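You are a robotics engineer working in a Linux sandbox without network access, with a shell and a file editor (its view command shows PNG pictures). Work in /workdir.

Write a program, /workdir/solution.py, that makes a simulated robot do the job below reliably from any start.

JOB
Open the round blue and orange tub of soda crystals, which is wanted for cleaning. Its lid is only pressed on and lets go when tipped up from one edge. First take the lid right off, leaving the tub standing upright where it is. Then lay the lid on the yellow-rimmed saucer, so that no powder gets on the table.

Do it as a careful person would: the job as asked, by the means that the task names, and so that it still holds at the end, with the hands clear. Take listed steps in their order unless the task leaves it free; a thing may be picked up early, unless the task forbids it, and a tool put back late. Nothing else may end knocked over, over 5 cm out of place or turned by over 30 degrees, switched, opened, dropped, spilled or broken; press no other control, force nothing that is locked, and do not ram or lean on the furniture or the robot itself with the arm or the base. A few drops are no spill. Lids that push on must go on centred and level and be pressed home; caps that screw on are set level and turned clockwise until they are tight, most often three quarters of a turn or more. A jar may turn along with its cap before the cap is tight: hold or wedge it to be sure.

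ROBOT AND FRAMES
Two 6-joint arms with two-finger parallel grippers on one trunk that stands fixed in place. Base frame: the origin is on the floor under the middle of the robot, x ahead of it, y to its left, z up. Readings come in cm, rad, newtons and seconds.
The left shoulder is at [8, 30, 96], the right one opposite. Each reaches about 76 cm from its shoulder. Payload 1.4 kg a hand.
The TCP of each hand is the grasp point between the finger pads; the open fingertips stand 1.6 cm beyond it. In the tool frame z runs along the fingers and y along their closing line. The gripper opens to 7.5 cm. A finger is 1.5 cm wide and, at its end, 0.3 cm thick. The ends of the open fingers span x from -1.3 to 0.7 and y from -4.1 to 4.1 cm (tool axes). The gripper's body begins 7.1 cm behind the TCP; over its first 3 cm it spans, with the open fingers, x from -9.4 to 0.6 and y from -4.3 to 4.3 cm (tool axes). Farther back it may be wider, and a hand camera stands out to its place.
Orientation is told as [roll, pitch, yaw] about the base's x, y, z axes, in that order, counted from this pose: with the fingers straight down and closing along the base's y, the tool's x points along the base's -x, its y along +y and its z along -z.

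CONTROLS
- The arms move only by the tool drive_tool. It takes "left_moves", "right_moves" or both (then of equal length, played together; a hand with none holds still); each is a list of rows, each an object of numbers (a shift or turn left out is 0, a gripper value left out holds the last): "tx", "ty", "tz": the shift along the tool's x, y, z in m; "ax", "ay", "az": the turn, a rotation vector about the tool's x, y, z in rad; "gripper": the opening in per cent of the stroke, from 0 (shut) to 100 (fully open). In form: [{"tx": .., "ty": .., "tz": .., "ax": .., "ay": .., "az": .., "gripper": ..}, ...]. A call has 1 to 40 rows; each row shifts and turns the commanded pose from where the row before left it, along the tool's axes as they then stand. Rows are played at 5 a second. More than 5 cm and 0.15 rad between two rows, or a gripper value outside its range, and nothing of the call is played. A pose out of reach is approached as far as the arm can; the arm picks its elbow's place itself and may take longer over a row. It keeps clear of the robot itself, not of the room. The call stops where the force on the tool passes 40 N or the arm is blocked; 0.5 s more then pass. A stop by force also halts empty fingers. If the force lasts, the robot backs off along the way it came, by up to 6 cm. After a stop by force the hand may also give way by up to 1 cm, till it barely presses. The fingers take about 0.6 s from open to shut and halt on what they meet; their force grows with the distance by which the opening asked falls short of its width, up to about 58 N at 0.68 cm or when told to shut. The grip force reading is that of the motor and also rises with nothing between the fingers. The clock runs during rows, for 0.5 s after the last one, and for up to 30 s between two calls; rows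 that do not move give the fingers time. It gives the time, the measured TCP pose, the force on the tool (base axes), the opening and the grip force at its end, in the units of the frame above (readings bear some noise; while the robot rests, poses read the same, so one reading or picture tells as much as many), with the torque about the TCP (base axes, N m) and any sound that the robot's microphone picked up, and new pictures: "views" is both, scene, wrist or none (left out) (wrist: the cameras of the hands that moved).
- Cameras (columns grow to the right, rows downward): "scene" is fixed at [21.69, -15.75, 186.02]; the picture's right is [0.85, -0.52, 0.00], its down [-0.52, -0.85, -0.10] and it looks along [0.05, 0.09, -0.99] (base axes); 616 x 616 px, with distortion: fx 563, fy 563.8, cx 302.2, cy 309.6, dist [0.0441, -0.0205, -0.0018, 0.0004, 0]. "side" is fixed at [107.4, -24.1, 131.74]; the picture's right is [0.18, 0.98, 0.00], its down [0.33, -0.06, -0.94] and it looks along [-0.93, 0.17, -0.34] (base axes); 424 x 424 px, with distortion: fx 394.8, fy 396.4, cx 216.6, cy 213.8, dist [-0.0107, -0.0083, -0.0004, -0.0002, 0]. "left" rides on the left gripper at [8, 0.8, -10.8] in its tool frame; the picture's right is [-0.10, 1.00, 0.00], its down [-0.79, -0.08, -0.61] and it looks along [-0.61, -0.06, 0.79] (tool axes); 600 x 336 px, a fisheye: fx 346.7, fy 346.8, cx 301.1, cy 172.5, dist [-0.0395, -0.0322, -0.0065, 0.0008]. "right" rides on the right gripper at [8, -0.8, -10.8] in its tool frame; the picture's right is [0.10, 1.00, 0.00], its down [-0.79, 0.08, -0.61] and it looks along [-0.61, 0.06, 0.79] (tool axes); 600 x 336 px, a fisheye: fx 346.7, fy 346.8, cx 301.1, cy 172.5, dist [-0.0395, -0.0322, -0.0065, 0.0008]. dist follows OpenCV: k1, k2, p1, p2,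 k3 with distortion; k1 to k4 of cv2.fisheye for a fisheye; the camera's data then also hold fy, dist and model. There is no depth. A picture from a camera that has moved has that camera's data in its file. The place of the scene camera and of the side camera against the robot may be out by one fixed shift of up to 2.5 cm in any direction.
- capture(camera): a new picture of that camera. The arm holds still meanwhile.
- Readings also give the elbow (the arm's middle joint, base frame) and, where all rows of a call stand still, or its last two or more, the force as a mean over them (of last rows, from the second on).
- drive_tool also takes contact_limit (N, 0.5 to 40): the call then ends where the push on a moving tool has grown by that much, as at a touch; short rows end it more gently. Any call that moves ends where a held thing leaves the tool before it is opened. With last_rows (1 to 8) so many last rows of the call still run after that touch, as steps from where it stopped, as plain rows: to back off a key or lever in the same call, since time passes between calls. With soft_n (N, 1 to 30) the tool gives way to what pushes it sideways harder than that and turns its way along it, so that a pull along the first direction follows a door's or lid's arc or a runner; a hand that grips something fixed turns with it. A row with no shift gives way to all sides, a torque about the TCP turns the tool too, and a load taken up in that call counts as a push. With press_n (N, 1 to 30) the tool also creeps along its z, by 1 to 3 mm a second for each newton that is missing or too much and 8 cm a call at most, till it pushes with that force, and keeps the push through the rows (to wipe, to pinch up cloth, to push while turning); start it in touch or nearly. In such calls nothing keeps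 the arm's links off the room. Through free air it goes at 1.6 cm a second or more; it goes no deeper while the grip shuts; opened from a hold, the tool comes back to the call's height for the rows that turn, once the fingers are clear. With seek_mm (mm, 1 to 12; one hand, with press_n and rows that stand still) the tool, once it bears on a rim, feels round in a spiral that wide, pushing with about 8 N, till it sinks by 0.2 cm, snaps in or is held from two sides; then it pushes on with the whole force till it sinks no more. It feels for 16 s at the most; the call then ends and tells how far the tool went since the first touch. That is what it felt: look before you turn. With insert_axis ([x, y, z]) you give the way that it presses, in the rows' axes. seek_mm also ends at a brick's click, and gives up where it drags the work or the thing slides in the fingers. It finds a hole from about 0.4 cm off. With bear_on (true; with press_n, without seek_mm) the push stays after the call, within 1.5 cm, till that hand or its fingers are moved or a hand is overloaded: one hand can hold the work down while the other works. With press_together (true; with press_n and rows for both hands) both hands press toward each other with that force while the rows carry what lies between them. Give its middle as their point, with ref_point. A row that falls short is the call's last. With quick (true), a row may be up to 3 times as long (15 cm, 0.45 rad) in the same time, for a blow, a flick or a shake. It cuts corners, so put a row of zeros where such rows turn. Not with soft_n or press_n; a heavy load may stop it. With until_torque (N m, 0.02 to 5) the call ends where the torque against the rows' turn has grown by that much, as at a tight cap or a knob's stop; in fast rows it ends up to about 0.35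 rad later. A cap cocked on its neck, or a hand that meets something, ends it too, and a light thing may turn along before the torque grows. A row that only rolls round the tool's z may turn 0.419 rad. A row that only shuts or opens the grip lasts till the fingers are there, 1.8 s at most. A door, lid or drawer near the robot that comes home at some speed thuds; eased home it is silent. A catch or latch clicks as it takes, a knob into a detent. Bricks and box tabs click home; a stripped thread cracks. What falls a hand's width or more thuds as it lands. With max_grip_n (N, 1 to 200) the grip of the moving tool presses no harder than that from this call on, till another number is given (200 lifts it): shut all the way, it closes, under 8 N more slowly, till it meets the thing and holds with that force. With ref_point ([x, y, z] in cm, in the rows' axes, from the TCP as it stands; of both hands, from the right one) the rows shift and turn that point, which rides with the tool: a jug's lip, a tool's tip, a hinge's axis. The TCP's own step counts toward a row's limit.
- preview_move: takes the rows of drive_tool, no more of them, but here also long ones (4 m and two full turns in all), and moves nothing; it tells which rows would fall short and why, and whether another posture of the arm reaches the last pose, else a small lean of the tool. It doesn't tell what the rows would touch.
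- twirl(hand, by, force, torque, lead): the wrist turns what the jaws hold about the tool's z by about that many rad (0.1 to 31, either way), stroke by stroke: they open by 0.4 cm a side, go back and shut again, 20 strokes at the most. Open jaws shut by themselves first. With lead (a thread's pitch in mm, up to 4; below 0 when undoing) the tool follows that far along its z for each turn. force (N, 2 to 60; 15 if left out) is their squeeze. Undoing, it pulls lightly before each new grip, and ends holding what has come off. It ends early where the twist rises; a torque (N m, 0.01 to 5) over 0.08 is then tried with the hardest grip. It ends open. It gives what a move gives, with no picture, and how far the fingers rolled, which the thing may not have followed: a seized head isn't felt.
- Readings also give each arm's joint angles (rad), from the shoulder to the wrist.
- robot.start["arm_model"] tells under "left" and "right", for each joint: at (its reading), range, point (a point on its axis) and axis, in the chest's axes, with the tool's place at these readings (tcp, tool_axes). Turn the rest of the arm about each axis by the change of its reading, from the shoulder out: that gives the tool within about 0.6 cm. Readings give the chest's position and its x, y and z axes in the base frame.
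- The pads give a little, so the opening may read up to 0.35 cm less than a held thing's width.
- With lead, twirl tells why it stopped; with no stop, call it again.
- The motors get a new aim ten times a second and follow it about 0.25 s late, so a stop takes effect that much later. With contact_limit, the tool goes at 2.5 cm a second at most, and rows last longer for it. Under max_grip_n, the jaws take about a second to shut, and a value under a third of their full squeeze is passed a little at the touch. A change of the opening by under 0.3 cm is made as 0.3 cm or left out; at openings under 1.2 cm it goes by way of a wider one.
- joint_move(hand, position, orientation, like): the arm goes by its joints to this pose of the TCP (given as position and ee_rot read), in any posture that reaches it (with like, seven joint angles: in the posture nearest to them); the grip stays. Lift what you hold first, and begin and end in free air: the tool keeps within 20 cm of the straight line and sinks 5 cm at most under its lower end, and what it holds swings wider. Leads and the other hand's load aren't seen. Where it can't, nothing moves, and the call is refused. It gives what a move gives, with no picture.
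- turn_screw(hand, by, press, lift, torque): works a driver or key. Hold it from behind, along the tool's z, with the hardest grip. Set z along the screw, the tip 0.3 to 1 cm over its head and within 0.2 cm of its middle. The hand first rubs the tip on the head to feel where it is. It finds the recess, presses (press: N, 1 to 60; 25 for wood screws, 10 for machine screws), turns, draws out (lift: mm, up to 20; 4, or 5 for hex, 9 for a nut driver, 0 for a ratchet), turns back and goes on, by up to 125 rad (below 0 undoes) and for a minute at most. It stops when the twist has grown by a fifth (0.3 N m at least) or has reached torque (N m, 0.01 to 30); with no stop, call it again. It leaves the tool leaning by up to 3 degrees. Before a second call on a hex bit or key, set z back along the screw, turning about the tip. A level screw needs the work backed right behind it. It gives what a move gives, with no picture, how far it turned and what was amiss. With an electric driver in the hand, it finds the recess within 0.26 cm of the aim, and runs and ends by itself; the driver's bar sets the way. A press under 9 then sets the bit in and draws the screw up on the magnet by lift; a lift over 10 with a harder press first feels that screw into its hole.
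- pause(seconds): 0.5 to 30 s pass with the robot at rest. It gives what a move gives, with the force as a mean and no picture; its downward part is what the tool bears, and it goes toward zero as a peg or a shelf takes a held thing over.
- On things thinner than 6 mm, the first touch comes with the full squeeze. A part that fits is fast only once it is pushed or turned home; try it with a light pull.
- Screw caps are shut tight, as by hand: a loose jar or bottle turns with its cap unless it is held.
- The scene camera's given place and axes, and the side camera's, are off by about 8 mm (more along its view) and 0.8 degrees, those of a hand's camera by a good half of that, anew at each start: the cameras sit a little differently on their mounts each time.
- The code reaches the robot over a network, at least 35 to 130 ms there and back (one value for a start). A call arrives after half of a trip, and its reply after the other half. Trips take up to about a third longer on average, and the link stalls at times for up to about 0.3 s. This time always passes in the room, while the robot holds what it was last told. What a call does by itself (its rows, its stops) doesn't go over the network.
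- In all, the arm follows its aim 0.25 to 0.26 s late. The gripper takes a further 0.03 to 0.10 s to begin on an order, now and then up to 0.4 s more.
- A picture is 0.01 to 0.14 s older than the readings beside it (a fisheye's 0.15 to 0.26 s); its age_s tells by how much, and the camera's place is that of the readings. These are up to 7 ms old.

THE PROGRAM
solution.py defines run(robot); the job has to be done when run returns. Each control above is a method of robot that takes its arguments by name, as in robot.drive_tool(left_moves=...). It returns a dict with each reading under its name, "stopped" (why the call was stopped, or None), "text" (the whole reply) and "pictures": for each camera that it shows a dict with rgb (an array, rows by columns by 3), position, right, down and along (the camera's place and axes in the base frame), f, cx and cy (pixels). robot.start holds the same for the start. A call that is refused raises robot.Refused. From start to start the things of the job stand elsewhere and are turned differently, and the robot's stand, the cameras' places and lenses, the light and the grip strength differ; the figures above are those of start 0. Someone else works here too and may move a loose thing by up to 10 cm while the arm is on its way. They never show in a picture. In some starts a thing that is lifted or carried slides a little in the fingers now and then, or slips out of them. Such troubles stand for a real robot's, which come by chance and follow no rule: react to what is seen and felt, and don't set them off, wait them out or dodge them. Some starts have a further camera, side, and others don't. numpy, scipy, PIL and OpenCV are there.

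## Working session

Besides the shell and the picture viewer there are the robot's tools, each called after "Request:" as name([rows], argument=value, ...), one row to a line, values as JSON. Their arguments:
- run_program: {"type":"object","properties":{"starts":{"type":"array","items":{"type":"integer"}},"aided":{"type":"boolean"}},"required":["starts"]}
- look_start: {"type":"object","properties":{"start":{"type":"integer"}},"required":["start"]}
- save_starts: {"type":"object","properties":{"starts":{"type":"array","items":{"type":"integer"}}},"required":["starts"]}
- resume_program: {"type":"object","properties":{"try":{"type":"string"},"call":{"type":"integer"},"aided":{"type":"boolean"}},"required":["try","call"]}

Start 0 reads:
time_s: 0.0
left_position: [30.6, 29.91, 103.35]
left_ee_rot: [0.0, -0.005, -0.009]
left_wrist_force: [-0.4, -0.6, 1.1]
left_torque: [0.01, -0.01, 0.04]
left_width: 7.49
left_grip_force: 0.0
left_joint angles: [0.005, 0.082, 0.0, 1.525, 1.529, 1.571, -0.005]
left_elbow: [10.2, 30.0, 122.3]
right_position: [23.84, -46.47, 103.51]
right_ee_rot: [-0.016, -0.007, 0.003]
right_wrist_force: [-0.8, -0.6, -0.7]
right_torque: [0.0, 0.0, 0.02]
right_width: 7.49
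right_grip_force: 0.0
right_joint angles: [-0.632, 0.023, 0.0, 1.583, 1.522, 1.58, -0.635]
right_elbow: [8.09, -31.51, 122.41]
chest position: [0.01, 0.0, 96.0]
chest axes: [[1.0, 0.0, 0.0], [0.0, 1.0, 0.0], [0.0, 0.0, 1.0]]
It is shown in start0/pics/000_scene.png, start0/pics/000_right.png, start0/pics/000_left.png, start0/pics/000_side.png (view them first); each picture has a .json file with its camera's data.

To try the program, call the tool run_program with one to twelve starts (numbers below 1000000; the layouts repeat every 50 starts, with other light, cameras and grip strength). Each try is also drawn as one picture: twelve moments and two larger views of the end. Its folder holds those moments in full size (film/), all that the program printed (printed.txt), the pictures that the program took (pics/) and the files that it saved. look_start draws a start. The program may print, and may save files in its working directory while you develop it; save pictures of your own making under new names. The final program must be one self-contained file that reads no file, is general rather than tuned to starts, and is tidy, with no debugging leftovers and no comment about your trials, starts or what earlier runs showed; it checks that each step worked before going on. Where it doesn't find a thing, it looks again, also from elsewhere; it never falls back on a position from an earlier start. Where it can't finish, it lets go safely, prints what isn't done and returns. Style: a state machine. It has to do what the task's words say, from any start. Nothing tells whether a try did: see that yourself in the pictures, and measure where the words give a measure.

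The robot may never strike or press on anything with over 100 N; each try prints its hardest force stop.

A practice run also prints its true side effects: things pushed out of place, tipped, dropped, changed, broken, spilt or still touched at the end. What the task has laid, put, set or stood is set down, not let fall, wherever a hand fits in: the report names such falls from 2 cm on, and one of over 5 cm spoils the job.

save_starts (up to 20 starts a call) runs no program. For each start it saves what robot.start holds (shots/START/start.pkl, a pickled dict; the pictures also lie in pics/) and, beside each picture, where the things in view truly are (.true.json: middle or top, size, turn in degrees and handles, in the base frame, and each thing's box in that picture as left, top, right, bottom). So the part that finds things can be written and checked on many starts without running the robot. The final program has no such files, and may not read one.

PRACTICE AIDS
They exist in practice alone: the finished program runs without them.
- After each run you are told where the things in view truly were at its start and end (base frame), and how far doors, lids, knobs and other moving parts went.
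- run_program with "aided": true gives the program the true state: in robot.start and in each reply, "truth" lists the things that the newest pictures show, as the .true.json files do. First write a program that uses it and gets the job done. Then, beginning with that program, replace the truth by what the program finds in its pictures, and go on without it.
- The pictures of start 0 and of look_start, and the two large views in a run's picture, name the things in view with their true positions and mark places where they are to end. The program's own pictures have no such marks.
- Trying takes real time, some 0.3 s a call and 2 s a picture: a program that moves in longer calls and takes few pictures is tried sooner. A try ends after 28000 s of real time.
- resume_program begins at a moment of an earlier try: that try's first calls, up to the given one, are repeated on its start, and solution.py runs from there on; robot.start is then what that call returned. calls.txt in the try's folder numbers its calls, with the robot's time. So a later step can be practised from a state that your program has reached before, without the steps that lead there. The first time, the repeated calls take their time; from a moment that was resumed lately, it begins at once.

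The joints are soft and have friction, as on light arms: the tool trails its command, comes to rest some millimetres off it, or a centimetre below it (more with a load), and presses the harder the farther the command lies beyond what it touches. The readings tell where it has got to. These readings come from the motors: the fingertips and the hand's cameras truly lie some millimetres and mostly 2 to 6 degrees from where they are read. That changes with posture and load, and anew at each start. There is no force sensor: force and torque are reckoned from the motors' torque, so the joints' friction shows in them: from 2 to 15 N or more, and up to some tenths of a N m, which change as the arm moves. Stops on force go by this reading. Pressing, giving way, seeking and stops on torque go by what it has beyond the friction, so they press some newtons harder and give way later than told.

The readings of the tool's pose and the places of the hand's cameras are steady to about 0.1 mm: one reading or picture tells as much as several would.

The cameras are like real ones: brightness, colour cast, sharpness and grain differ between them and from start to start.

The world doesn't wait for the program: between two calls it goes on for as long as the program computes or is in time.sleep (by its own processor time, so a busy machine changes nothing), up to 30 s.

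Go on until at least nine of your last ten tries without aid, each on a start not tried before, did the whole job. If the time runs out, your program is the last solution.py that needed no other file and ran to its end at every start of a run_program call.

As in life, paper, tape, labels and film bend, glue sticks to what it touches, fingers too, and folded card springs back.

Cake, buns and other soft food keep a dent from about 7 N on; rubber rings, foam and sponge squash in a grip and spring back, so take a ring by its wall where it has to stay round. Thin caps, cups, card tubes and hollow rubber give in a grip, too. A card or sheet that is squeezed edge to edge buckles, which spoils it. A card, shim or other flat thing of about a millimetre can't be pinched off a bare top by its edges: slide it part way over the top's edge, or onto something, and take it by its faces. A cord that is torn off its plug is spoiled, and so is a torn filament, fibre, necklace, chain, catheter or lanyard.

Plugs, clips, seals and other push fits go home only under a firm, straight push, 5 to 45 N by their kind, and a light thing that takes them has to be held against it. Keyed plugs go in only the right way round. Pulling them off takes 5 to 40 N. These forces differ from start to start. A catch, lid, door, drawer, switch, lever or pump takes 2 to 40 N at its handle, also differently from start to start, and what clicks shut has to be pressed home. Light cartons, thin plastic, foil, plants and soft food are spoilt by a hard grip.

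```bash
cd /workdir; ls -laR . | head -50; for f in start0/pics/*.json; do echo $f; cat $f; echo; done; nproc; python3 -V; pip list 2>/dev/null
```

```text
.:
total 16
drwxr-xr-x  4 agent agent 4096 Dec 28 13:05 .
drwxr-xr-x 22 root  root  4096 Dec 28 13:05 ..
drwxr-xr-x  2 agent agent 4096 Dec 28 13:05 pics
drwxr-xr-x  3 agent agent 4096 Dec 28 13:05 start0

./pics:
total 8
drwxr-xr-x 2 agent agent 4096 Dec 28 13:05 .
drwxr-xr-x 4 agent agent 4096 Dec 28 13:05 ..

./start0:
total 12
drwxr-xr-x 3 agent agent 4096 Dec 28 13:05 .
drwxr-xr-x 4 agent agent 4096 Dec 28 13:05 ..
drwxr-xr-x 2 agent agent 4096 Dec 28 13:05 pics

./start0/pics:
total 1312
drwxr-xr-x 2 agent agent   4096 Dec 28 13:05 .
drwxr-xr-x 3 agent agent   4096 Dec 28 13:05 ..
-rw-r--r-- 1 agent agent    275 Jan  1  1970 000_left.json
-rw-r--r-- 1 agent agent 280998 Jan  1  1970 000_left.png
-rw-r--r-- 1 agent agent    276 Jan  1  1970 000_right.json
-rw-r--r-- 1 agent agent 275386 Jan  1  1970 000_right.png
-rw-r--r-- 1 agent agent    275 Jan  1  1970 000_scene.json
-rw-r--r-- 1 agent agent 495056 Jan  1  1970 000_scene.png
-rw-r--r-- 1 agent agent    274 Jan  1  1970 000_side.json
-rw-r--r-- 1 agent agent 258169 Jan  1  1970 000_side.png
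start0/pics/000_left.json
{"position": [22.62, 30.74, 114.07], "right": [0.1073, 0.9943, 0.0002], "down": [0.7827, -0.0846, 0.6166], "along": [0.6131, -0.0661, -0.7873], "f": 346.7, "cx": 301.1, "cy": 172.5, "fy": 346.8, "dist": [-0.0395, -0.0322, -0.0065, 0.0008], "model": "fisheye", "age_s": 0.219}
start0/pics/000_right.json
{"position": [15.72, -47.02, 114.32], "right": [-0.1009, 0.9947, -0.0163], "down": [0.7822, 0.0894, 0.6165], "along": [0.6147, 0.0495, -0.7872], "f": 346.7, "cx": 301.1, "cy": 172.5, "fy": 346.8, "dist": [-0.0395, -0.0322, -0.0065, 0.0008], "model": "fisheye", "age_s": 0.185}
start0/pics/000_scene.json
{"position": [21.69, -15.75, 186.02], "right": [0.8544, -0.5196, 0.0], "down": [-0.517, -0.8501, -0.1005], "along": [0.0522, 0.0859, -0.9949], "f": 563.0, "cx": 302.2, "cy": 309.6, "fy": 563.8, "dist": [0.0441, -0.0205, -0.0018, 0.0004, 0], "model": "radial", "age_s": 0.125}
start0/pics/000_side.json
{"position": [107.4, -24.1, 131.74], "right": [0.1813, 0.9834, 0.0], "down": [0.331, -0.061, -0.9417], "along": [-0.9261, 0.1707, -0.3366], "f": 394.8, "cx": 216.6, "cy": 213.8, "fy": 396.4, "dist": [-0.0107, -0.0083, -0.0004, -0.0002, 0], "model": "radial", "age_s": 0.123}
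2
Python 3.13.15
```

View /workdir/start0/pics/000_scene.png

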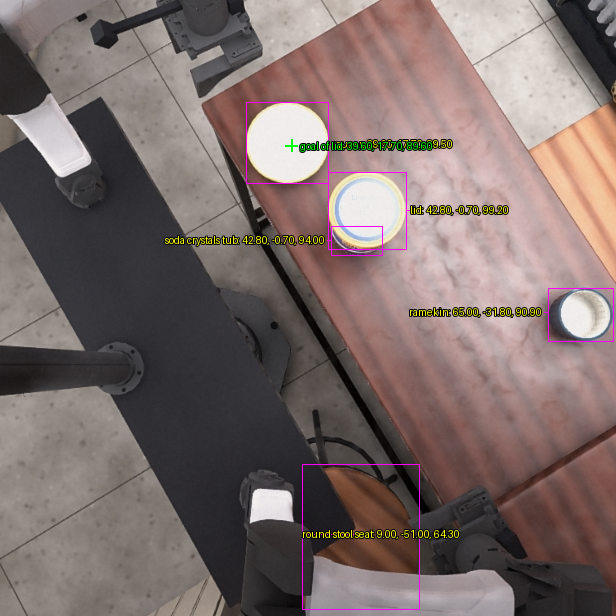

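View /workdir/start0/pics/000_side.png

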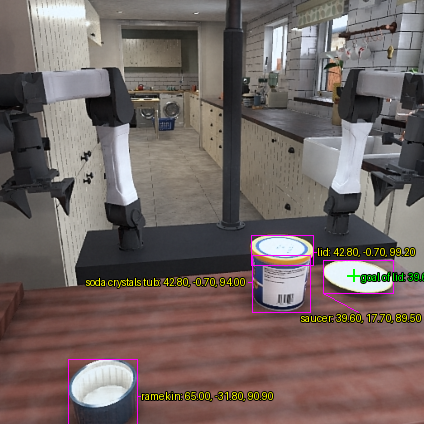

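View /workdir/start0/pics/000_left.png

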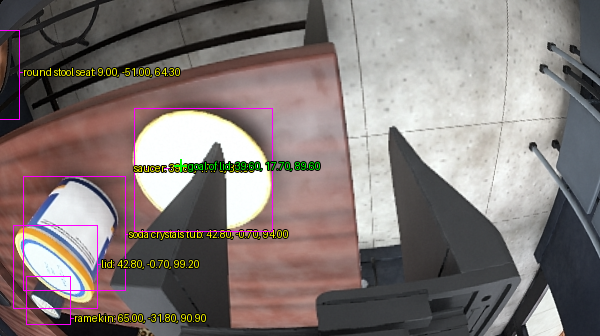

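View /workdir/start0/pics/000_right.png

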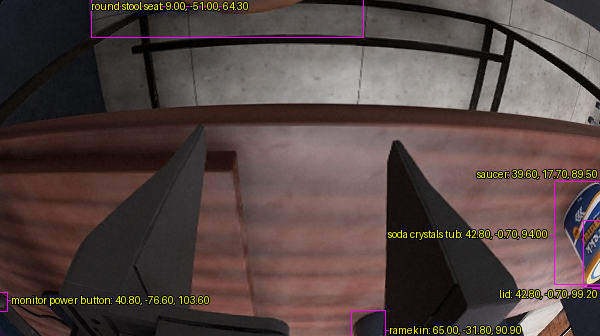

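Request:
save_starts(starts=[0,1,2,3,4,5,6,7,8,9,10,11,12,13,14,15,16,17,18,19])

```text
shots/0: start.pkl, pics/000_scene.true.json, pics/000_right.true.json, pics/000_left.true.json, pics/000_side.true.json
shots/1: start.pkl, pics/000_scene.true.json, pics/000_right.true.json, pics/000_left.true.json, pics/000_side.true.json
shots/2: start.pkl, pics/000_scene.true.json, pics/000_right.true.json, pics/000_left.true.json, pics/000_side.true.json
shots/3: start.pkl, pics/000_scene.true.json, pics/000_right.true.json, pics/000_left.true.json, pics/000_side.true.json
shots/4: start.pkl, pics/000_scene.true.json, pics/000_right.true.json, pics/000_left.true.json, pics/000_side.true.json
shots/5: start.pkl, pics/000_scene.true.json, pics/000_right.true.json, pics/000_left.true.json, pics/000_side.true.json
shots/6: start.pkl, pics/000_scene.true.json, pics/000_right.true.json, pics/000_left.true.json, pics/000_side.true.json
shots/7: start.pkl, pics/000_scene.true.json, pics/000_right.true.json, pics/000_left.true.json, pics/000_side.true.json
shots/8: start.pkl, pics/000_scene.true.json, pics/000_right.true.json, pics/000_left.true.json, pics/000_side.true.json
shots/9: start.pkl, pics/000_scene.true.json, pics/000_right.true.json, pics/000_left.true.json, pics/000_side.true.json
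shots/10: start.pkl, pics/000_scene.true.json, pics/000_right.true.json, pics/000_left.true.json, pics/000_side.true.json
shots/11: start.pkl, pics/000_scene.true.json, pics/000_right.true.json, pics/000_left.true.json, pics/000_side.true.json
shots/12: start.pkl, pics/000_scene.true.json, pics/000_right.true.json, pics/000_left.true.json, pics/000_side.true.json
shots/13: start.pkl, pics/000_scene.true.json, pics/000_right.true.json, pics/000_left.true.json, pics/000_side.true.json
shots/14: start.pkl, pics/000_scene.true.json, pics/000_right.true.json, pics/000_left.true.json, pics/000_side.true.json
shots/15: start.pkl, pics/000_scene.true.json, pics/000_right.true.json, pics/000_left.true.json, pics/000_side.true.json
shots/16: start.pkl, pics/000_scene.true.json, pics/000_right.true.json, pics/000_left.true.json, pics/000_side.true.json
shots/17: start.pkl, pics/000_scene.true.json, pics/000_right.true.json, pics/000_left.true.json, pics/000_side.true.json
shots/18: start.pkl, pics/000_scene.true.json, pics/000_right.true.json, pics/000_left.true.json, pics/000_side.true.json
shots/19: start.pkl, pics/000_scene.true.json, pics/000_right.true.json, pics/000_left.true.json, pics/000_side.true.json
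```

```bash
cd /workdir; ls -R shots/0; cat shots/0/pics/000_scene.true.json; echo; cat shots/0/pics/000_left.true.json; python3 -c "
import pickle,pprint
import numpy as np
s=pickle.load(open('shots/0/start.pkl','rb'))
for k,v in s.items():
    if k=='pictures':
        for c,p in v.items():
            print(c,{a:(b if a!='rgb' else b.shape) for a,b in p.items()})
    else: print(k); pprint.pprint(v)
"
```

```text
shots/0:
pics
start.pkl

shots/0/pics:
000_left.json
000_left.png
000_left.true.json
000_right.json
000_right.png
000_right.true.json
000_scene.json
000_scene.png
000_scene.true.json
000_side.json
000_side.png
000_side.true.json
{"time_s": 0.0, "things": [{"name": "soda crystals tub", "centre": [42.8, -0.7, 94.0], "size": [11.0, 11.0, 10.7], "yaw": -33.0, "tilt": 0, "foot_top_z": [88.6, 99.3], "box": [331, 226, 382, 255]}, {"name": "lid", "centre": [42.8, -0.7, 99.2], "size": [11.8, 11.8, 1.0], "yaw": -33.0, "tilt": 0, "foot_top_z": [98.7, 99.7], "box": [328, 172, 406, 249]}, {"name": "saucer", "centre": [39.6, 17.7, 89.5], "size": [14.0, 14.0, 1.9], "yaw": 117.0, "tilt": 0, "foot_top_z": [88.6, 90.5], "box": [246, 102, 328, 183]}, {"name": "monitor power button", "centre": [40.8, -76.6, 103.6], "handles": [[40.8, -76.4, 103.7]], "moves": "slides", "axis": [0.21, -0.98, -0.07], "now": -0.0, "shut_open": [0.0, 0.2]}, {"name": "round stool seat", "centre": [9.0, -51.0, 64.3], "handles": [[-5.6, -56.3, 65.0]], "moves": "turns", "axis": [0.0, 0.0, 1.0], "pivot": [9.0, -51.0, 60.0], "now": -0.0, "shut_open": [-1350.0, 4050.0], "box": [302, 464, 419, 609]}, {"name": "ramekin", "centre": [65.0, -31.8, 90.9], "size": [8.4, 8.4, 4.5], "yaw": -90.0, "tilt": 0, "foot_top_z": [88.6, 93.1], "box": [548, 288, 613, 341]}]}
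{"time_s": 0.0, "things": [{"name": "soda crystals tub", "centre": [42.8, -0.7, 94.0], "size": [11.0, 11.0, 10.7], "yaw": -33.0, "tilt": 0, "foot_top_z": [88.6, 99.3], "box": [23, 176, 125, 290]}, {"name": "lid", "centre": [42.8, -0.7, 99.2], "size": [11.8, 11.8, 1.0], "yaw": -33.0, "tilt": 0, "foot_top_z": [98.7, 99.7], "box": [13, 225, 97, 308]}, {"name": "saucer", "centre": [39.6, 17.7, 89.5], "size": [14.0, 14.0, 1.9], "yaw": 117.0, "tilt": 0, "foot_top_z": [88.6, 90.5], "box": [134, 108, 272, 231]}, {"name": "monitor power button", "centre": [40.8, -76.6, 103.6], "handles": [[40.8, -76.4, 103.7]], "moves": "slides", "axis": [0.21, -0.98, -0.07], "now": -0.0, "shut_open": [0.0, 0.2]}, {"name": "round stool seat", "centre": [9.0, -51.0, 64.3], "handles": [[-5.6, -56.3, 65.0]], "moves": "turns", "axis": [0.0, 0.0, 1.0], "pivot": [9.0, -51.0, 60.0], "now": -0.0, "shut_open": [-1350.0, 4050.0], "box": [-40, 30, 19, 119]}, {"name": "ramekin", "centre": [65.0, -31.8, 90.9], "size": [8.4, 8.4, 4.5], "yaw": -90.0, "tilt": 0, "foot_top_z": [88.6, 93.1], "box": [26, 276, 70, 324]}]}stopped
None
text
('time_s: 0.0\n'
 'left_position: [30.6, 29.91, 103.35]\n'
 'left_ee_rot: [0.0, -0.005, -0.009]\n'
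 'left_wrist_force: [-0.4, -0.6, 1.1]\n'
 'left_torque: [0.01, -0.01, 0.04]\n'
 'left_width: 7.49\n'
 'left_grip_force: 0.0\n'
 'left_joint angles: [0.005, 0.082, 0.0, 1.525, 1.529, 1.571, -0.005]\n'
 'left_elbow: [10.2, 30.0, 122.3]\n'
 'right_position: [23.84, -46.47, 103.51]\n'
 'right_ee_rot: [-0.016, -0.007, 0.003]\n'
 'right_wrist_force: [-0.8, -0.6, -0.7]\n'
 'right_torque: [0.0, 0.0, 0.02]\n'
 'right_width: 7.49\n'
 'right_grip_force: 0.0\n'
 'right_joint angles: [-0.632, 0.023, 0.0, 1.583, 1.522, 1.58, -0.635]\n'
 'right_elbow: [8.09, -31.51, 122.41]\n'
 'chest position: [0.01, 0.0, 96.0]\n'
 'chest axes: [[1.0, 0.0, 0.0], [0.0, 1.0, 0.0], [0.0, 0.0, 1.0]]')
time_s
0.0
left_position
[30.6, 29.91, 103.35]
left_ee_rot
[0.0, -0.005, -0.009]
left_wrist_force
[-0.4, -0.6, 1.1]
left_torque
[0.01, -0.01, 0.04]
left_width
7.49
left_grip_force
0.0
left_joint angles
[0.005, 0.082, 0.0, 1.525, 1.529, 1.571, -0.005]
left_elbow
[10.2, 30.0, 122.3]
right_position
[23.84, -46.47, 103.51]
right_ee_rot
[-0.016, -0.007, 0.003]
right_wrist_force
[-0.8, -0.6, -0.7]
right_torque
[0.0, 0.0, 0.02]
right_width
7.49
right_grip_force
0.0
right_joint angles
[-0.632, 0.023, 0.0, 1.583, 1.522, 1.58, -0.635]
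right_elbow
[8.09, -31.51, 122.41]
chest position
[0.01, 0.0, 96.0]
chest axes
[[1.0, 0.0, 0.0], [0.0, 1.0, 0.0], [0.0, 0.0, 1.0]]
scene {'position': array([ 21.69, -15.75, 186.02]), 'right': array([ 0.8544, -0.5196,  0.    ]), 'down': array([-0.517 , -0.8501, -0.1005]), 'along': array([ 0.0522,  0.0859, -0.9949]), 'f': 563.0, 'cx': 302.2, 'cy': 309.6, 'fy': 563.8, 'dist': array([ 0.0441, -0.0205, -0.0018,  0.0004,  0.    ]), 'model': 'radial', 'age_s': 0.125, 'rgb': (616, 616, 3)}
right {'position': array([ 15.72, -47.02, 114.32]), 'right': array([-0.1009,  0.9947, -0.0163]), 'down': array([0.7822, 0.0894, 0.6165]), 'along': array([ 0.6147,  0.0495, -0.7872]), 'f': 346.7, 'cx': 301.1, 'cy': 172.5, 'fy': 346.8, 'dist': array([-0.0395, -0.0322, -0.0065,  0.0008]), 'model': 'fisheye', 'age_s': 0.185, 'rgb': (336, 600, 3)}
left {'position': array([ 22.62,  30.74, 114.07]), 'right': array([1.073e-01, 9.943e-01, 2.000e-04]), 'down': array([ 0.7827, -0.0846,  0.6166]), 'along': array([ 0.6131, -0.0661, -0.7873]), 'f': 346.7, 'cx': 301.1, 'cy': 172.5, 'fy': 346.8, 'dist': array([-0.0395, -0.0322, -0.0065,  0.0008]), 'model': 'fisheye', 'age_s': 0.219, 'rgb': (336, 600, 3)}
side {'position': array([107.4 , -24.1 , 131.74]), 'right': array([0.1813, 0.9834, 0.    ]), 'down': array([ 0.331 , -0.061 , -0.9417]), 'along': array([-0.9261,  0.1707, -0.3366]), 'f': 394.8, 'cx': 216.6, 'cy': 213.8, 'fy': 396.4, 'dist': array([-0.0107, -0.0083, -0.0004, -0.0002,  0.    ]), 'model': 'radial', 'age_s': 0.123, 'rgb': (424, 424, 3)}
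arm_model
{'left': {'at': [0.00454, 0.0829, 0.0, 1.52489, 1.52873, 1.57027, -0.00489],
          'axis': [[0.0, 0.0, -1.0],
                   [0.0046, 1.0, 0.0],
                   [0.0, 0.0, 0.0],
                   [0.0046, 1.0, 0.0],
                   [0.0046, 1.0, 0.0],
                   [1.0, -0.0046, 0.0051],
                   [-0.0051, 0.0006, 1.0]],
          'point': [[6.0, 30.0, -4.09],
                    [8.0, 29.99, 0.0],
                    [8.0, 29.99, 0.0],
                    [10.18, 29.98, 26.31],
                    [34.89, 29.87, 31.4],
                    [38.88, 29.85, 24.02],
                    [34.95, 29.87, 20.47]],
          'range': [[-2.58309, 3.01942],
                    [-1.53589, 2.05949],
                    [0.0, 0.0],
                    [0.03491, 3.05433],
                    [-1.53589, 1.53589],
                    [0.03491, 3.10669],
                    [-2.05949, 2.05949]],
          'slides': [False, False, False, False, False, False, False],
          'tcp': [30.61, 29.9, 7.35],
          'tool_axes': [[-0.9999, 0.0094, -0.0051],
                        [0.0094, 1.0, -0.0005],
                        [0.0051, -0.0006, -1.0]]},
 'right': {'at': [-0.63163, 0.02234, 0.0, 1.58249, 1.52193, 1.5797, -0.6353],
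           'axis': [[0.0, 0.0, 1.0],
                    [0.5904, 0.8071, 0.0],
                    [0.0, 0.0, 0.0],
                    [0.5904, 0.8071, 0.0],
                    [0.5904, 0.8071, 0.0],
                    [-0.807, 0.5904, -0.0148],
                    [0.0067, -0.016, -0.9999]],
           'point': [[6.0, -30.0, -4.09],
                     [7.62, -31.18, 0.0],
                     [7.62, -31.18, 0.0],
                     [8.09, -31.53, 26.39],
                     [28.02, -46.11, 31.56],
                     [31.29, -48.5, 24.22],
                     [28.13, -46.23, 20.63]],
           'range': [[-2.58309, 3.01942],
                     [-1.53589, 2.05949],
                     [0.0, 0.0],
                     [0.03491, 3.05433],
                     [-1.53589, 1.53589],
                     [0.03491, 3.10669],
                     [-2.05949, 2.05949]],
           'slides': [False, False, False, False, False, False, False],
           'tcp': [23.82, -46.45, 7.5],
           'tool_axes': [[-1.0, -0.0038, -0.0066],
                         [-0.0037, 0.9999, -0.016],
                         [0.0067, -0.016, -0.9999]]}}
```

Request:
save_starts(starts=[20,21,22,23,24,25,26,27,28,29,30,31,32,33,34,35])

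```text
shots/20: start.pkl, pics/000_scene.true.json, pics/000_right.true.json, pics/000_left.true.json, pics/000_side.true.json
shots/21: start.pkl, pics/000_scene.true.json, pics/000_right.true.json, pics/000_left.true.json, pics/000_side.true.json
shots/22: start.pkl, pics/000_scene.true.json, pics/000_right.true.json, pics/000_left.true.json, pics/000_side.true.json
shots/23: start.pkl, pics/000_scene.true.json, pics/000_right.true.json, pics/000_left.true.json, pics/000_side.true.json
shots/24: start.pkl, pics/000_scene.true.json, pics/000_right.true.json, pics/000_left.true.json, pics/000_side.true.json
shots/25: start.pkl, pics/000_scene.true.json, pics/000_right.true.json, pics/000_left.true.json, pics/000_side.true.json
shots/26: start.pkl, pics/000_scene.true.json, pics/000_right.true.json, pics/000_left.true.json, pics/000_side.true.json
shots/27: start.pkl, pics/000_scene.true.json, pics/000_right.true.json, pics/000_left.true.json, pics/000_side.true.json
shots/28: start.pkl, pics/000_scene.true.json, pics/000_right.true.json, pics/000_left.true.json, pics/000_side.true.json
shots/29: start.pkl, pics/000_scene.true.json, pics/000_right.true.json, pics/000_left.true.json, pics/000_side.true.json
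shots/30: start.pkl, pics/000_scene.true.json, pics/000_right.true.json, pics/000_left.true.json, pics/000_side.true.json
shots/31: start.pkl, pics/000_scene.true.json, pics/000_right.true.json, pics/000_left.true.json, pics/000_side.true.json
shots/32: start.pkl, pics/000_scene.true.json, pics/000_right.true.json, pics/000_left.true.json, pics/000_side.true.json
shots/33: start.pkl, pics/000_scene.true.json, pics/000_right.true.json, pics/000_left.true.json, pics/000_side.true.json
shots/34: start.pkl, pics/000_scene.true.json, pics/000_right.true.json, pics/000_left.true.json, pics/000_side.true.json
shots/35: start.pkl, pics/000_scene.true.json, pics/000_right.true.json, pics/000_left.true.json, pics/000_side.true.json
```

```bash
cd /workdir; cat > tab.py <<'E'
import json,pickle,sys,glob,os
import numpy as np
for i in sorted(int(os.path.basename(p)) for p in glob.glob('shots/*')):
    t=json.load(open(f'shots/{i}/pics/000_scene.true.json'))['things']
    s=pickle.load(open(f'shots/{i}/start.pkl','rb'))
    d={x['name']:x for x in t}
    a=d['soda crystals tub'];l=d['lid'];c=d['saucer']
    print(i,'tub',a['centre'],a['size'],a['yaw'],a['foot_top_z'],'lid',l['size'],l['foot_top_z'],'sau',c['centre'],c['size'],'side' in s['pictures'],[ (k,d[k]['centre']) for k in d if k not in('soda crystals tub','lid','saucer')], s['left_position'],s['right_position'])
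E
python3 tab.py
```

```text
0 tub [42.8, -0.7, 94.0] [11.0, 11.0, 10.7] -33.0 [88.6, 99.3] lid [11.8, 11.8, 1.0] [98.7, 99.7] sau [39.6, 17.7, 89.5] [14.0, 14.0, 1.9] True [('monitor power button', [40.8, -76.6, 103.6]), ('round stool seat', [9.0, -51.0, 64.3]), ('ramekin', [65.0, -31.8, 90.9])] [30.6, 29.91, 103.35] [23.84, -46.47, 103.51]
1 tub [47.8, -18.1, 94.0] [11.0, 11.0, 10.7] 87.0 [88.6, 99.3] lid [11.8, 11.8, 1.0] [98.7, 99.7] sau [40.7, 16.2, 89.5] [14.0, 14.0, 1.9] True [('ramekin', [53.0, -42.0, 90.9]), ('monitor power button', [40.8, -81.6, 103.6]), ('round stool seat', [9.0, -56.0, 64.3])] [30.59, 30.22, 103.28] [24.57, -47.01, 103.37]
2 tub [67.5, -23.2, 94.0] [11.0, 11.0, 10.7] -27.0 [88.6, 99.3] lid [11.8, 11.8, 1.0] [98.7, 99.7] sau [58.6, -0.1, 89.5] [14.0, 14.0, 1.9] True [('round stool seat', [14.0, -61.0, 64.3])] [39.95, 29.98, 88.57] [30.62, -29.98, 88.41]
3 tub [68.9, -20.8, 94.0] [11.0, 11.0, 10.7] -126.0 [88.6, 99.3] lid [11.8, 11.8, 1.0] [98.7, 99.7] sau [64.4, -1.7, 89.5] [14.0, 14.0, 1.9] True [('round stool seat', [14.0, -61.0, 64.3])] [39.63, 30.01, 88.5] [30.3, -30.01, 88.42]
4 tub [36.4, -20.1, 94.0] [11.0, 11.0, 10.7] 156.0 [88.6, 99.3] lid [11.8, 11.8, 1.0] [98.7, 99.7] sau [44.0, -3.9, 89.5] [14.0, 14.0, 1.9] True [('ramekin', [53.8, -42.0, 90.9]), ('monitor power button', [40.8, -81.6, 103.6]), ('round stool seat', [9.0, -56.0, 64.3])] [30.6, 29.97, 103.33] [23.67, -46.31, 103.46]
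5 tub [46.1, -21.7, 94.0] [11.0, 11.0, 10.7] -121.0 [88.6, 99.3] lid [11.8, 11.8, 1.0] [98.7, 99.7] sau [53.1, 19.9, 89.5] [14.0, 14.0, 1.9] True [('monitor power button', [40.8, -76.6, 103.6]), ('ramekin', [57.7, -37.0, 90.9]), ('round stool seat', [9.0, -51.0, 64.3])] [30.6, 30.01, 103.33] [23.52, -46.25, 103.48]
6 tub [67.5, 12.7, 94.0] [11.0, 11.0, 10.7] 80.0 [88.6, 99.3] lid [11.8, 11.8, 1.0] [98.7, 99.7] sau [67.7, -16.4, 89.5] [14.0, 14.0, 1.9] True [('patterned cushion', [45.0, 51.8, 81.5]), ('backed stool seat', [51.6, 45.3, 68.7])] [39.73, 29.69, 88.53] [39.68, -30.11, 88.46]
7 tub [51.2, -11.1, 94.0] [11.0, 11.0, 10.7] 83.0 [88.6, 99.3] lid [11.8, 11.8, 1.0] [98.7, 99.7] sau [48.0, 12.2, 89.5] [14.0, 14.0, 1.9] True [('ramekin', [66.3, -42.0, 90.9]), ('round stool seat', [14.0, -56.0, 64.3])] [30.69, 30.21, 88.53] [30.65, -29.81, 88.45]
8 tub [52.5, -17.9, 94.0] [11.0, 11.0, 10.7] -50.0 [88.6, 99.3] lid [11.8, 11.8, 1.0] [98.7, 99.7] sau [38.8, 21.9, 89.5] [14.0, 14.0, 1.9] True [('monitor power button', [40.8, -76.6, 103.6]), ('round stool seat', [9.0, -51.0, 64.3])] [30.77, 30.18, 103.29] [23.68, -46.25, 103.5]
9 tub [53.3, -12.0, 94.0] [11.0, 11.0, 10.7] 154.0 [88.6, 99.3] lid [11.8, 11.8, 1.0] [98.7, 99.7] sau [41.7, 7.6, 89.5] [14.0, 14.0, 1.9] True [('monitor power button', [40.8, -81.6, 103.6]), ('ramekin', [65.0, -45.7, 90.9]), ('round stool seat', [9.0, -56.0, 64.3])] [30.82, 30.1, 103.34] [23.68, -46.4, 103.48]
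10 tub [61.1, -14.2, 94.0] [11.0, 11.0, 10.7] -15.0 [88.6, 99.3] lid [11.8, 11.8, 1.0] [98.7, 99.7] sau [43.6, 3.0, 89.5] [14.0, 14.0, 1.9] True [('monitor power button', [40.8, -86.6, 103.6]), ('ramekin', [65.0, -43.9, 90.9]), ('round stool seat', [9.0, -61.0, 64.3])] [30.53, 30.01, 103.33] [23.64, -46.25, 103.45]
11 tub [64.7, -3.2, 94.0] [11.0, 11.0, 10.7] 8.0 [88.6, 99.3] lid [11.8, 11.8, 1.0] [98.7, 99.7] sau [60.7, 25.0, 89.5] [14.0, 14.0, 1.9] True [('monitor power button', [40.8, -76.6, 103.6]), ('round stool seat', [9.0, -51.0, 64.3])] [30.34, 30.19, 103.22] [23.8, -46.1, 103.4]
12 tub [49.5, -17.0, 94.0] [11.0, 11.0, 10.7] 157.0 [88.6, 99.3] lid [11.8, 11.8, 1.0] [98.7, 99.7] sau [40.5, 14.5, 89.5] [14.0, 14.0, 1.9] True [('monitor power button', [40.8, -76.6, 103.6]), ('round stool seat', [9.0, -51.0, 64.3]), ('ramekin', [65.0, -45.2, 90.9])] [30.62, 29.97, 103.32] [23.69, -46.44, 103.46]
13 tub [52.3, -12.6, 94.0] [11.0, 11.0, 10.7] -46.0 [88.6, 99.3] lid [11.8, 11.8, 1.0] [98.7, 99.7] sau [49.4, 11.9, 89.5] [14.0, 14.0, 1.9] True [('ramekin', [61.9, -37.0, 90.9]), ('round stool seat', [14.0, -51.0, 64.3])] [30.69, 29.99, 88.52] [30.52, -30.04, 88.41]
14 tub [59.7, -5.0, 94.0] [11.0, 11.0, 10.7] -139.0 [88.6, 99.3] lid [11.8, 11.8, 1.0] [98.7, 99.7] sau [43.5, 20.6, 89.5] [14.0, 14.0, 1.9] True [('monitor power button', [40.8, -81.6, 103.6]), ('round stool seat', [9.0, -56.0, 64.3]), ('ramekin', [65.0, -36.8, 90.9])] [30.59, 29.97, 103.31] [23.7, -46.28, 103.42]
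15 tub [51.9, -14.4, 94.0] [11.0, 11.0, 10.7] -44.0 [88.6, 99.3] lid [11.8, 11.8, 1.0] [98.7, 99.7] sau [50.5, 18.7, 89.5] [14.0, 14.0, 1.9] True [('round stool seat', [14.0, -56.0, 64.3]), ('ramekin', [70.0, -33.5, 90.9])] [30.88, 30.18, 88.54] [30.63, -29.99, 88.46]
16 tub [51.2, -13.6, 94.0] [11.0, 11.0, 10.7] 134.0 [88.6, 99.3] lid [11.8, 11.8, 1.0] [98.7, 99.7] sau [53.3, 18.4, 89.5] [14.0, 14.0, 1.9] True [('round stool seat', [19.0, -56.0, 64.3]), ('ramekin', [67.3, -42.0, 90.9])] [30.64, 30.06, 88.56] [30.81, -29.81, 88.5]
17 tub [61.3, -6.9, 94.0] [11.0, 11.0, 10.7] -46.0 [88.6, 99.3] lid [11.8, 11.8, 1.0] [98.7, 99.7] sau [38.9, 9.6, 89.5] [14.0, 14.0, 1.9] True [('monitor power button', [40.8, -86.6, 103.6]), ('ramekin', [65.0, -38.6, 90.9]), ('round stool seat', [9.0, -61.0, 64.3])] [30.58, 30.14, 103.34] [23.69, -46.23, 103.42]
18 tub [54.3, -4.6, 94.0] [11.0, 11.0, 10.7] -77.0 [88.6, 99.3] lid [11.8, 11.8, 1.0] [98.7, 99.7] sau [66.5, 24.0, 89.5] [14.0, 14.0, 1.9] True [('round stool seat', [14.0, -51.0, 64.3])] [30.7, 29.79, 88.53] [30.29, -30.15, 88.45]
19 tub [60.0, -8.4, 94.0] [11.0, 11.0, 10.7] 76.0 [88.6, 99.3] lid [11.8, 11.8, 1.0] [98.7, 99.7] sau [63.5, 20.3, 89.5] [14.0, 14.0, 1.9] True [('monitor power button', [40.8, -81.6, 103.6]), ('round stool seat', [9.0, -56.0, 64.3])] [30.61, 30.07, 103.27] [23.7, -46.26, 103.43]
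20 tub [54.6, -16.8, 94.0] [11.0, 11.0, 10.7] 36.0 [88.6, 99.3] lid [11.8, 11.8, 1.0] [98.7, 99.7] sau [59.3, 23.1, 89.5] [14.0, 14.0, 1.9] True [('round stool seat', [14.0, -51.0, 64.3]), ('ramekin', [70.0, -31.4, 90.9])] [30.51, 30.25, 88.42] [30.62, -30.0, 88.41]
21 tub [72.1, -10.9, 94.0] [11.0, 11.0, 10.7] -17.0 [88.6, 99.3] lid [11.8, 11.8, 1.0] [98.7, 99.7] sau [54.4, -0.5, 89.5] [14.0, 14.0, 1.9] True [('ramekin', [80.0, -40.4, 90.9]), ('round stool seat', [24.0, -61.0, 64.3])] [39.69, 29.98, 88.52] [39.82, -30.25, 88.42]
22 tub [45.8, -10.9, 94.0] [11.0, 11.0, 10.7] 82.0 [88.6, 99.3] lid [11.8, 11.8, 1.0] [98.7, 99.7] sau [54.1, 17.3, 89.5] [14.0, 14.0, 1.9] True [('round stool seat', [14.0, -56.0, 64.3]), ('ramekin', [70.0, -31.2, 90.9])] [30.53, 30.0, 88.65] [30.68, -29.98, 88.45]
23 tub [55.7, -9.3, 94.0] [11.0, 11.0, 10.7] -48.0 [88.6, 99.3] lid [11.8, 11.8, 1.0] [98.7, 99.7] sau [43.6, 16.7, 89.5] [14.0, 14.0, 1.9] True [('monitor power button', [40.8, -81.6, 103.6]), ('round stool seat', [9.0, -56.0, 64.3])] [30.64, 29.94, 103.3] [23.68, -46.25, 103.42]
24 tub [38.2, -17.1, 94.0] [11.0, 11.0, 10.7] 178.0 [88.6, 99.3] lid [11.8, 11.8, 1.0] [98.7, 99.7] sau [52.4, 11.8, 89.5] [14.0, 14.0, 1.9] True [('ramekin', [58.2, -42.0, 90.9]), ('monitor power button', [40.8, -81.6, 103.6]), ('round stool seat', [9.0, -56.0, 64.3])] [30.62, 30.03, 103.37] [23.81, -46.01, 103.37]
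25 tub [59.9, -7.1, 94.0] [11.0, 11.0, 10.7] -91.0 [88.6, 99.3] lid [11.8, 11.8, 1.0] [98.7, 99.7] sau [62.6, 14.6, 89.5] [14.0, 14.0, 1.9] True [('ramekin', [65.0, -35.0, 90.9]), ('round stool seat', [9.0, -61.0, 64.3])] [30.57, 29.96, 103.31] [23.68, -46.34, 103.48]
26 tub [62.7, -20.2, 94.0] [11.0, 11.0, 10.7] 173.0 [88.6, 99.3] lid [11.8, 11.8, 1.0] [98.7, 99.7] sau [54.2, 10.3, 89.5] [14.0, 14.0, 1.9] True [('round stool seat', [14.0, -41.0, 64.3]), ('ramekin', [70.0, -35.9, 90.9])] [30.48, 29.77, 88.68] [30.63, -30.03, 88.44]
27 tub [54.1, -11.2, 94.0] [11.0, 11.0, 10.7] -32.0 [88.6, 99.3] lid [11.8, 11.8, 1.0] [98.7, 99.7] sau [68.3, 6.6, 89.5] [14.0, 14.0, 1.9] True [('monitor power button', [40.8, -81.6, 103.6]), ('round stool seat', [9.0, -56.0, 64.3])] [30.69, 30.02, 102.99] [24.05, -46.67, 103.46]
28 tub [43.9, -15.5, 94.0] [11.0, 11.0, 10.7] -158.0 [88.6, 99.3] lid [11.8, 11.8, 1.0] [98.7, 99.7] sau [38.9, 5.6, 89.5] [14.0, 14.0, 1.9] True [('monitor power button', [40.8, -81.6, 103.6]), ('round stool seat', [9.0, -56.0, 64.3]), ('ramekin', [65.0, -47.2, 90.9])] [30.6, 30.01, 103.2] [23.63, -46.06, 103.37]
29 tub [57.7, -20.5, 94.0] [11.0, 11.0, 10.7] -35.0 [88.6, 99.3] lid [11.8, 11.8, 1.0] [98.7, 99.7] sau [68.7, 8.8, 89.5] [14.0, 14.0, 1.9] True [('ramekin', [70.0, -35.7, 90.9]), ('round stool seat', [14.0, -61.0, 64.3])] [39.8, 29.74, 88.55] [30.85, -29.98, 88.45]
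30 tub [38.3, -19.8, 94.0] [11.0, 11.0, 10.7] -169.0 [88.6, 99.3] lid [11.8, 11.8, 1.0] [98.7, 99.7] sau [46.1, 6.4, 89.5] [14.0, 14.0, 1.9] True [('ramekin', [53.7, -42.0, 90.9]), ('monitor power button', [40.8, -81.6, 103.6]), ('round stool seat', [9.0, -56.0, 64.3])] [30.57, 29.86, 103.33] [23.51, -46.07, 103.41]
31 tub [66.2, -12.2, 94.0] [11.0, 11.0, 10.7] -33.0 [88.6, 99.3] lid [11.8, 11.8, 1.0] [98.7, 99.7] sau [46.9, 16.2, 89.5] [14.0, 14.0, 1.9] True [('ramekin', [65.0, -39.9, 90.9]), ('monitor power button', [40.8, -86.6, 103.6]), ('round stool seat', [9.0, -61.0, 64.3])] [30.34, 29.91, 103.26] [23.74, -46.39, 103.46]
32 tub [53.7, -12.9, 94.0] [11.0, 11.0, 10.7] 88.0 [88.6, 99.3] lid [11.8, 11.8, 1.0] [98.7, 99.7] sau [62.3, 16.2, 89.5] [14.0, 14.0, 1.9] True [('round stool seat', [14.0, -41.0, 64.3]), ('ramekin', [70.0, -35.5, 90.9])] [30.5, 30.0, 88.8] [30.61, -30.0, 88.42]
33 tub [40.3, -11.7, 94.0] [11.0, 11.0, 10.7] 162.0 [88.6, 99.3] lid [11.8, 11.8, 1.0] [98.7, 99.7] sau [38.7, 10.9, 89.5] [14.0, 14.0, 1.9] True [('ramekin', [52.1, -42.0, 90.9]), ('monitor power button', [40.8, -81.6, 103.6]), ('round stool seat', [9.0, -56.0, 64.3])] [30.59, 30.26, 103.32] [23.66, -46.24, 103.39]
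34 tub [49.8, 5.4, 94.0] [11.0, 11.0, 10.7] -89.0 [88.6, 99.3] lid [11.8, 11.8, 1.0] [98.7, 99.7] sau [52.9, 21.9, 89.5] [14.0, 14.0, 1.9] True [('round stool seat', [14.0, -56.0, 64.3]), ('ramekin', [70.0, -29.8, 90.9])] [30.55, 30.11, 88.39] [30.62, -30.02, 88.37]
35 tub [39.4, -16.4, 94.0] [11.0, 11.0, 10.7] 106.0 [88.6, 99.3] lid [11.8, 11.8, 1.0] [98.7, 99.7] sau [41.8, 15.5, 89.5] [14.0, 14.0, 1.9] True [('ramekin', [52.5, -47.0, 90.9]), ('monitor power button', [40.8, -86.6, 103.6]), ('round stool seat', [9.0, -61.0, 64.3])] [30.55, 30.03, 103.28] [23.68, -46.33, 103.43]
```

```bash
cd /workdir; cat > sheet.py <<'E'
import pickle,sys
import numpy as np,cv2
from PIL import Image
cam=sys.argv[1]; ids=[int(x) for x in sys.argv[3].split(',')]; w=int(sys.argv[4]); nc=int(sys.argv[5])
ims=[]
for i in ids:
    s=pickle.load(open(f'shots/{i}/start.pkl','rb'))
    im=s['pictures'][cam]['rgb']
    h=int(w*im.shape[0]/im.shape[1])
    im=cv2.resize(im,(w,h),interpolation=cv2.INTER_AREA)
    cv2.putText(im,str(i),(5,20),0,0.7,(0,255,0),2)
    ims.append(im)
H=max(i.shape[0] for i in ims)
ims=[np.pad(i,((0,H-i.shape[0]),(0,0),(0,0))) for i in ims]
while len(ims)%nc: ims.append(ims[0]*0)
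Image.fromarray(np.vstack([np.hstack(ims[k:k+nc]) for k in range(0,len(ims),nc)])).save(sys.argv[2])
E
mkdir -p v; python3 sheet.py scene v/a.png 1,2,3,4,5,6,7,8,9,10,11,12 460 4; python3 sheet.py side v/b.png 1,2,3,4,5,6,7,8,9,10,11,12 424 4
python3 - <<'E'
import pickle
for i in range(36):
    s=pickle.load(open(f'shots/{i}/start.pkl','rb'))
    p=s['pictures']
    print(i,[(c,p[c]['position'].tolist(),p[c]['rgb'].shape[:2],p[c]['f']) for c in ('scene','side')],p['left']['f'],p['left']['rgb'].shape,s['chest position'],s['left_ee_rot'],s['right_ee_rot'])
E
```

```text
0 [('scene', [21.69, -15.75, 186.02], (616, 616), 563.0), ('side', [107.4, -24.1, 131.74], (424, 424), 394.8)] 346.7 (336, 600, 3) [0.01, 0.0, 96.0] [0.0, -0.005, -0.009] [-0.016, -0.007, 0.003]
1 [('scene', [17.77, -4.81, 185.64], (616, 616), 553.7), ('side', [93.5, -58.18, 129.62], (424, 424), 442.8)] 346.7 (336, 600, 3) [-0.01, 0.02, 95.99] [0.005, -0.002, 0.0] [-0.037, -0.037, 0.005]
2 [('scene', [72.92, 5.66, 186.21], (616, 616), 760.1), ('side', [128.27, 30.62, 118.98], (424, 424), 393.0)] 346.7 (336, 600, 3) [-0.0, -0.01, 96.0] [0.007, -0.011, -0.009] [-0.005, -0.004, 0.01]
3 [('scene', [25.96, -8.08, 184.78], (616, 616), 729.4), ('side', [107.3, 59.22, 130.99], (424, 424), 567.0)] 346.7 (336, 600, 3) [-0.0, -0.01, 95.99] [0.007, 0.003, -0.009] [-0.005, 0.009, 0.009]
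4 [('scene', [18.62, -13.79, 186.27], (616, 616), 651.8), ('side', [108.85, -26.79, 124.33], (424, 424), 391.0)] 346.7 (336, 600, 3) [-0.01, 0.01, 96.01] [-0.007, -0.005, 0.0] [-0.011, 0.002, -0.005]
5 [('scene', [23.25, 2.49, 188.76], (616, 616), 546.4), ('side', [112.72, 33.0, 128.53], (424, 424), 440.0)] 346.7 (336, 600, 3) [-0.01, 0.01, 96.01] [-0.007, -0.004, 0.0] [0.0, 0.003, 0.0]
6 [('scene', [21.43, 1.01, 179.85], (616, 616), 762.7), ('side', [115.81, -42.82, 131.85], (424, 424), 468.7)] 346.7 (336, 600, 3) [0.01, 0.0, 95.98] [-0.009, -0.001, -0.01] [0.005, 0.002, -0.002]
7 [('scene', [34.83, 3.88, 183.96], (616, 616), 831.3), ('side', [112.28, -13.9, 132.98], (424, 424), 539.8)] 346.7 (336, 600, 3) [-0.0, -0.0, 95.99] [0.005, -0.005, -0.002] [0.005, -0.004, 0.009]
8 [('scene', [17.27, -15.2, 187.68], (616, 616), 576.0), ('side', [114.28, 12.85, 131.93], (424, 424), 425.3)] 346.7 (336, 600, 3) [-0.01, 0.0, 96.01] [0.005, -0.01, -0.002] [-0.009, 0.0, -0.003]
9 [('scene', [29.07, -1.45, 188.46], (616, 616), 528.3), ('side', [101.76, 41.1, 128.26], (424, 424), 422.4)] 346.7 (336, 600, 3) [0.04, 0.02, 95.99] [-0.009, -0.014, 0.002] [-0.014, -0.002, -0.003]
10 [('scene', [36.12, 6.26, 190.33], (616, 616), 831.3), ('side', [93.04, 53.89, 137.02], (424, 424), 410.3)] 346.7 (336, 600, 3) [0.0, -0.01, 96.0] [0.005, 0.0, -0.009] [-0.007, 0.002, -0.007]
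11 [('scene', [20.8, -9.11, 190.46], (616, 616), 558.5), ('side', [113.67, -57.0, 135.1], (424, 424), 377.4)] 346.7 (336, 600, 3) [0.0, 0.01, 96.02] [0.003, 0.014, 0.0] [0.004, -0.005, -0.005]
12 [('scene', [14.47, 7.79, 184.21], (616, 616), 676.0), ('side', [132.14, 50.56, 139.66], (424, 424), 567.0)] 346.7 (336, 600, 3) [-0.01, -0.0, 96.0] [0.0, -0.005, -0.007] [-0.007, -0.004, -0.002]
13 [('scene', [22.71, 2.19, 182.26], (616, 616), 831.3), ('side', [104.93, 40.84, 131.04], (424, 424), 454.5)] 346.7 (336, 600, 3) [0.01, -0.0, 96.0] [0.005, -0.007, -0.008] [-0.007, 0.002, 0.009]
14 [('scene', [31.42, -25.43, 188.91], (616, 616), 758.4), ('side', [119.91, -18.06, 141.19], (424, 424), 447.5)] 346.7 (336, 600, 3) [-0.0, -0.02, 95.99] [0.005, -0.001, -0.01] [-0.007, 0.0, -0.005]
15 [('scene', [11.31, 3.06, 178.22], (616, 616), 759.3), ('side', [120.43, -5.02, 117.69], (424, 424), 515.7)] 346.7 (336, 600, 3) [-0.02, -0.02, 96.0] [0.005, -0.014, -0.002] [-0.005, -0.002, 0.009]
16 [('scene', [28.26, 19.47, 181.38], (616, 616), 788.3), ('side', [105.45, 39.9, 137.88], (424, 424), 476.6)] 346.7 (336, 600, 3) [0.02, 0.01, 95.99] [-0.007, -0.003, 0.0] [0.007, -0.01, 0.009]
17 [('scene', [31.84, 2.88, 189.7], (616, 616), 707.2), ('side', [101.0, -65.75, 122.09], (424, 424), 447.3)] 346.7 (336, 600, 3) [0.0, -0.01, 96.01] [-0.002, -0.005, 0.0] [-0.005, 0.0, -0.003]
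18 [('scene', [27.26, -15.54, 184.77], (616, 616), 831.3), ('side', [108.6, 55.12, 139.41], (424, 424), 567.0)] 346.7 (336, 600, 3) [0.01, -0.0, 95.98] [-0.007, -0.007, -0.01] [-0.002, 0.012, 0.003]
19 [('scene', [20.49, -12.55, 189.3], (616, 616), 602.8), ('side', [132.59, -0.58, 124.79], (424, 424), 449.7)] 346.7 (336, 600, 3) [-0.0, -0.01, 96.0] [-0.002, -0.004, -0.002] [-0.007, 0.0, -0.003]
20 [('scene', [35.88, -6.56, 187.06], (616, 616), 712.4), ('side', [140.23, -63.14, 142.53], (424, 424), 567.0)] 346.7 (336, 600, 3) [-0.01, -0.01, 96.0] [0.007, 0.004, 0.0] [-0.005, -0.003, 0.009]
21 [('scene', [26.76, 9.71, 180.27], (616, 616), 663.9), ('side', [112.16, 50.7, 126.64], (424, 424), 416.6)] 346.7 (336, 600, 3) [-0.0, -0.01, 96.0] [0.005, 0.0, -0.009] [-0.004, -0.005, 0.001]
22 [('scene', [17.65, 0.72, 180.75], (616, 616), 771.7), ('side', [113.95, 80.79, 141.14], (424, 424), 567.0)] 346.7 (336, 600, 3) [-0.01, 0.01, 95.99] [-0.007, 0.0, 0.002] [-0.007, -0.005, 0.01]
23 [('scene', [23.37, 1.52, 188.19], (616, 616), 674.7), ('side', [103.3, 46.26, 121.54], (424, 424), 424.8)] 346.7 (336, 600, 3) [0.0, -0.01, 96.0] [-0.009, -0.005, -0.002] [-0.007, 0.0, -0.004]
24 [('scene', [27.59, -14.26, 188.61], (616, 616), 831.3), ('side', [97.27, 45.21, 125.07], (424, 424), 505.8)] 346.7 (336, 600, 3) [0.01, 0.01, 96.01] [-0.008, -0.007, 0.0] [0.008, -0.007, -0.007]
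25 [('scene', [23.01, -25.4, 188.01], (616, 616), 831.3), ('side', [122.65, -36.95, 140.47], (424, 424), 426.8)] 346.7 (336, 600, 3) [-0.01, -0.01, 96.01] [-0.005, 0.0, -0.004] [-0.012, 0.0, -0.003]
26 [('scene', [42.81, -3.45, 187.19], (616, 616), 831.3), ('side', [97.65, 64.06, 117.83], (424, 424), 425.2)] 346.7 (336, 600, 3) [0.01, -0.01, 96.01] [-0.005, 0.003, -0.01] [-0.007, -0.004, 0.009]
27 [('scene', [22.67, -15.23, 189.61], (616, 616), 557.8), ('side', [100.46, 62.25, 121.07], (424, 424), 454.4)] 346.7 (336, 600, 3) [0.0, 0.02, 96.01] [-0.007, -0.005, 0.002] [-0.026, -0.016, -0.005]
28 [('scene', [26.11, -12.06, 187.91], (616, 616), 809.1), ('side', [89.97, 47.28, 123.54], (424, 424), 436.8)] 346.7 (336, 600, 3) [-0.01, 0.0, 96.01] [0.007, -0.001, -0.008] [0.005, 0.004, -0.005]
29 [('scene', [69.69, 9.59, 187.62], (616, 616), 831.3), ('side', [127.6, 31.88, 128.45], (424, 424), 470.4)] 346.7 (336, 600, 3) [-0.0, 0.0, 96.0] [-0.007, -0.005, -0.01] [-0.005, -0.012, 0.011]
30 [('scene', [8.09, 6.0, 182.88], (616, 616), 600.9), ('side', [103.63, 32.61, 121.24], (424, 424), 450.1)] 346.7 (336, 600, 3) [0.0, -0.01, 96.0] [-0.001, -0.002, -0.011] [0.002, 0.009, -0.01]
31 [('scene', [58.04, -2.25, 192.72], (616, 616), 831.3), ('side', [108.05, 50.05, 130.18], (424, 424), 398.3)] 346.7 (336, 600, 3) [-0.01, -0.01, 96.0] [-0.014, 0.011, -0.002] [-0.014, -0.003, -0.003]
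32 [('scene', [19.54, -12.38, 180.93], (616, 616), 683.4), ('side', [125.87, 10.21, 132.57], (424, 424), 567.0)] 346.7 (336, 600, 3) [0.0, 0.02, 96.0] [0.009, 0.002, -0.007] [-0.007, -0.003, 0.009]
33 [('scene', [8.14, -2.46, 184.35], (616, 616), 546.1), ('side', [95.17, 34.68, 130.79], (424, 424), 446.1)] 346.7 (336, 600, 3) [0.01, 0.02, 96.0] [0.009, -0.004, -0.002] [-0.004, 0.002, -0.005]
34 [('scene', [11.81, -1.03, 178.61], (616, 616), 756.0), ('side', [108.26, -36.43, 129.45], (424, 424), 478.0)] 346.7 (336, 600, 3) [-0.0, 0.0, 95.99] [0.007, 0.002, -0.005] [0.007, -0.007, 0.0]
35 [('scene', [39.59, 2.86, 186.61], (616, 616), 681.4), ('side', [104.34, 26.72, 119.84], (424, 424), 428.3)] 346.7 (336, 600, 3) [0.0, 0.0, 96.0] [-0.007, 0.0, -0.001] [-0.011, 0.0, -0.005]
```

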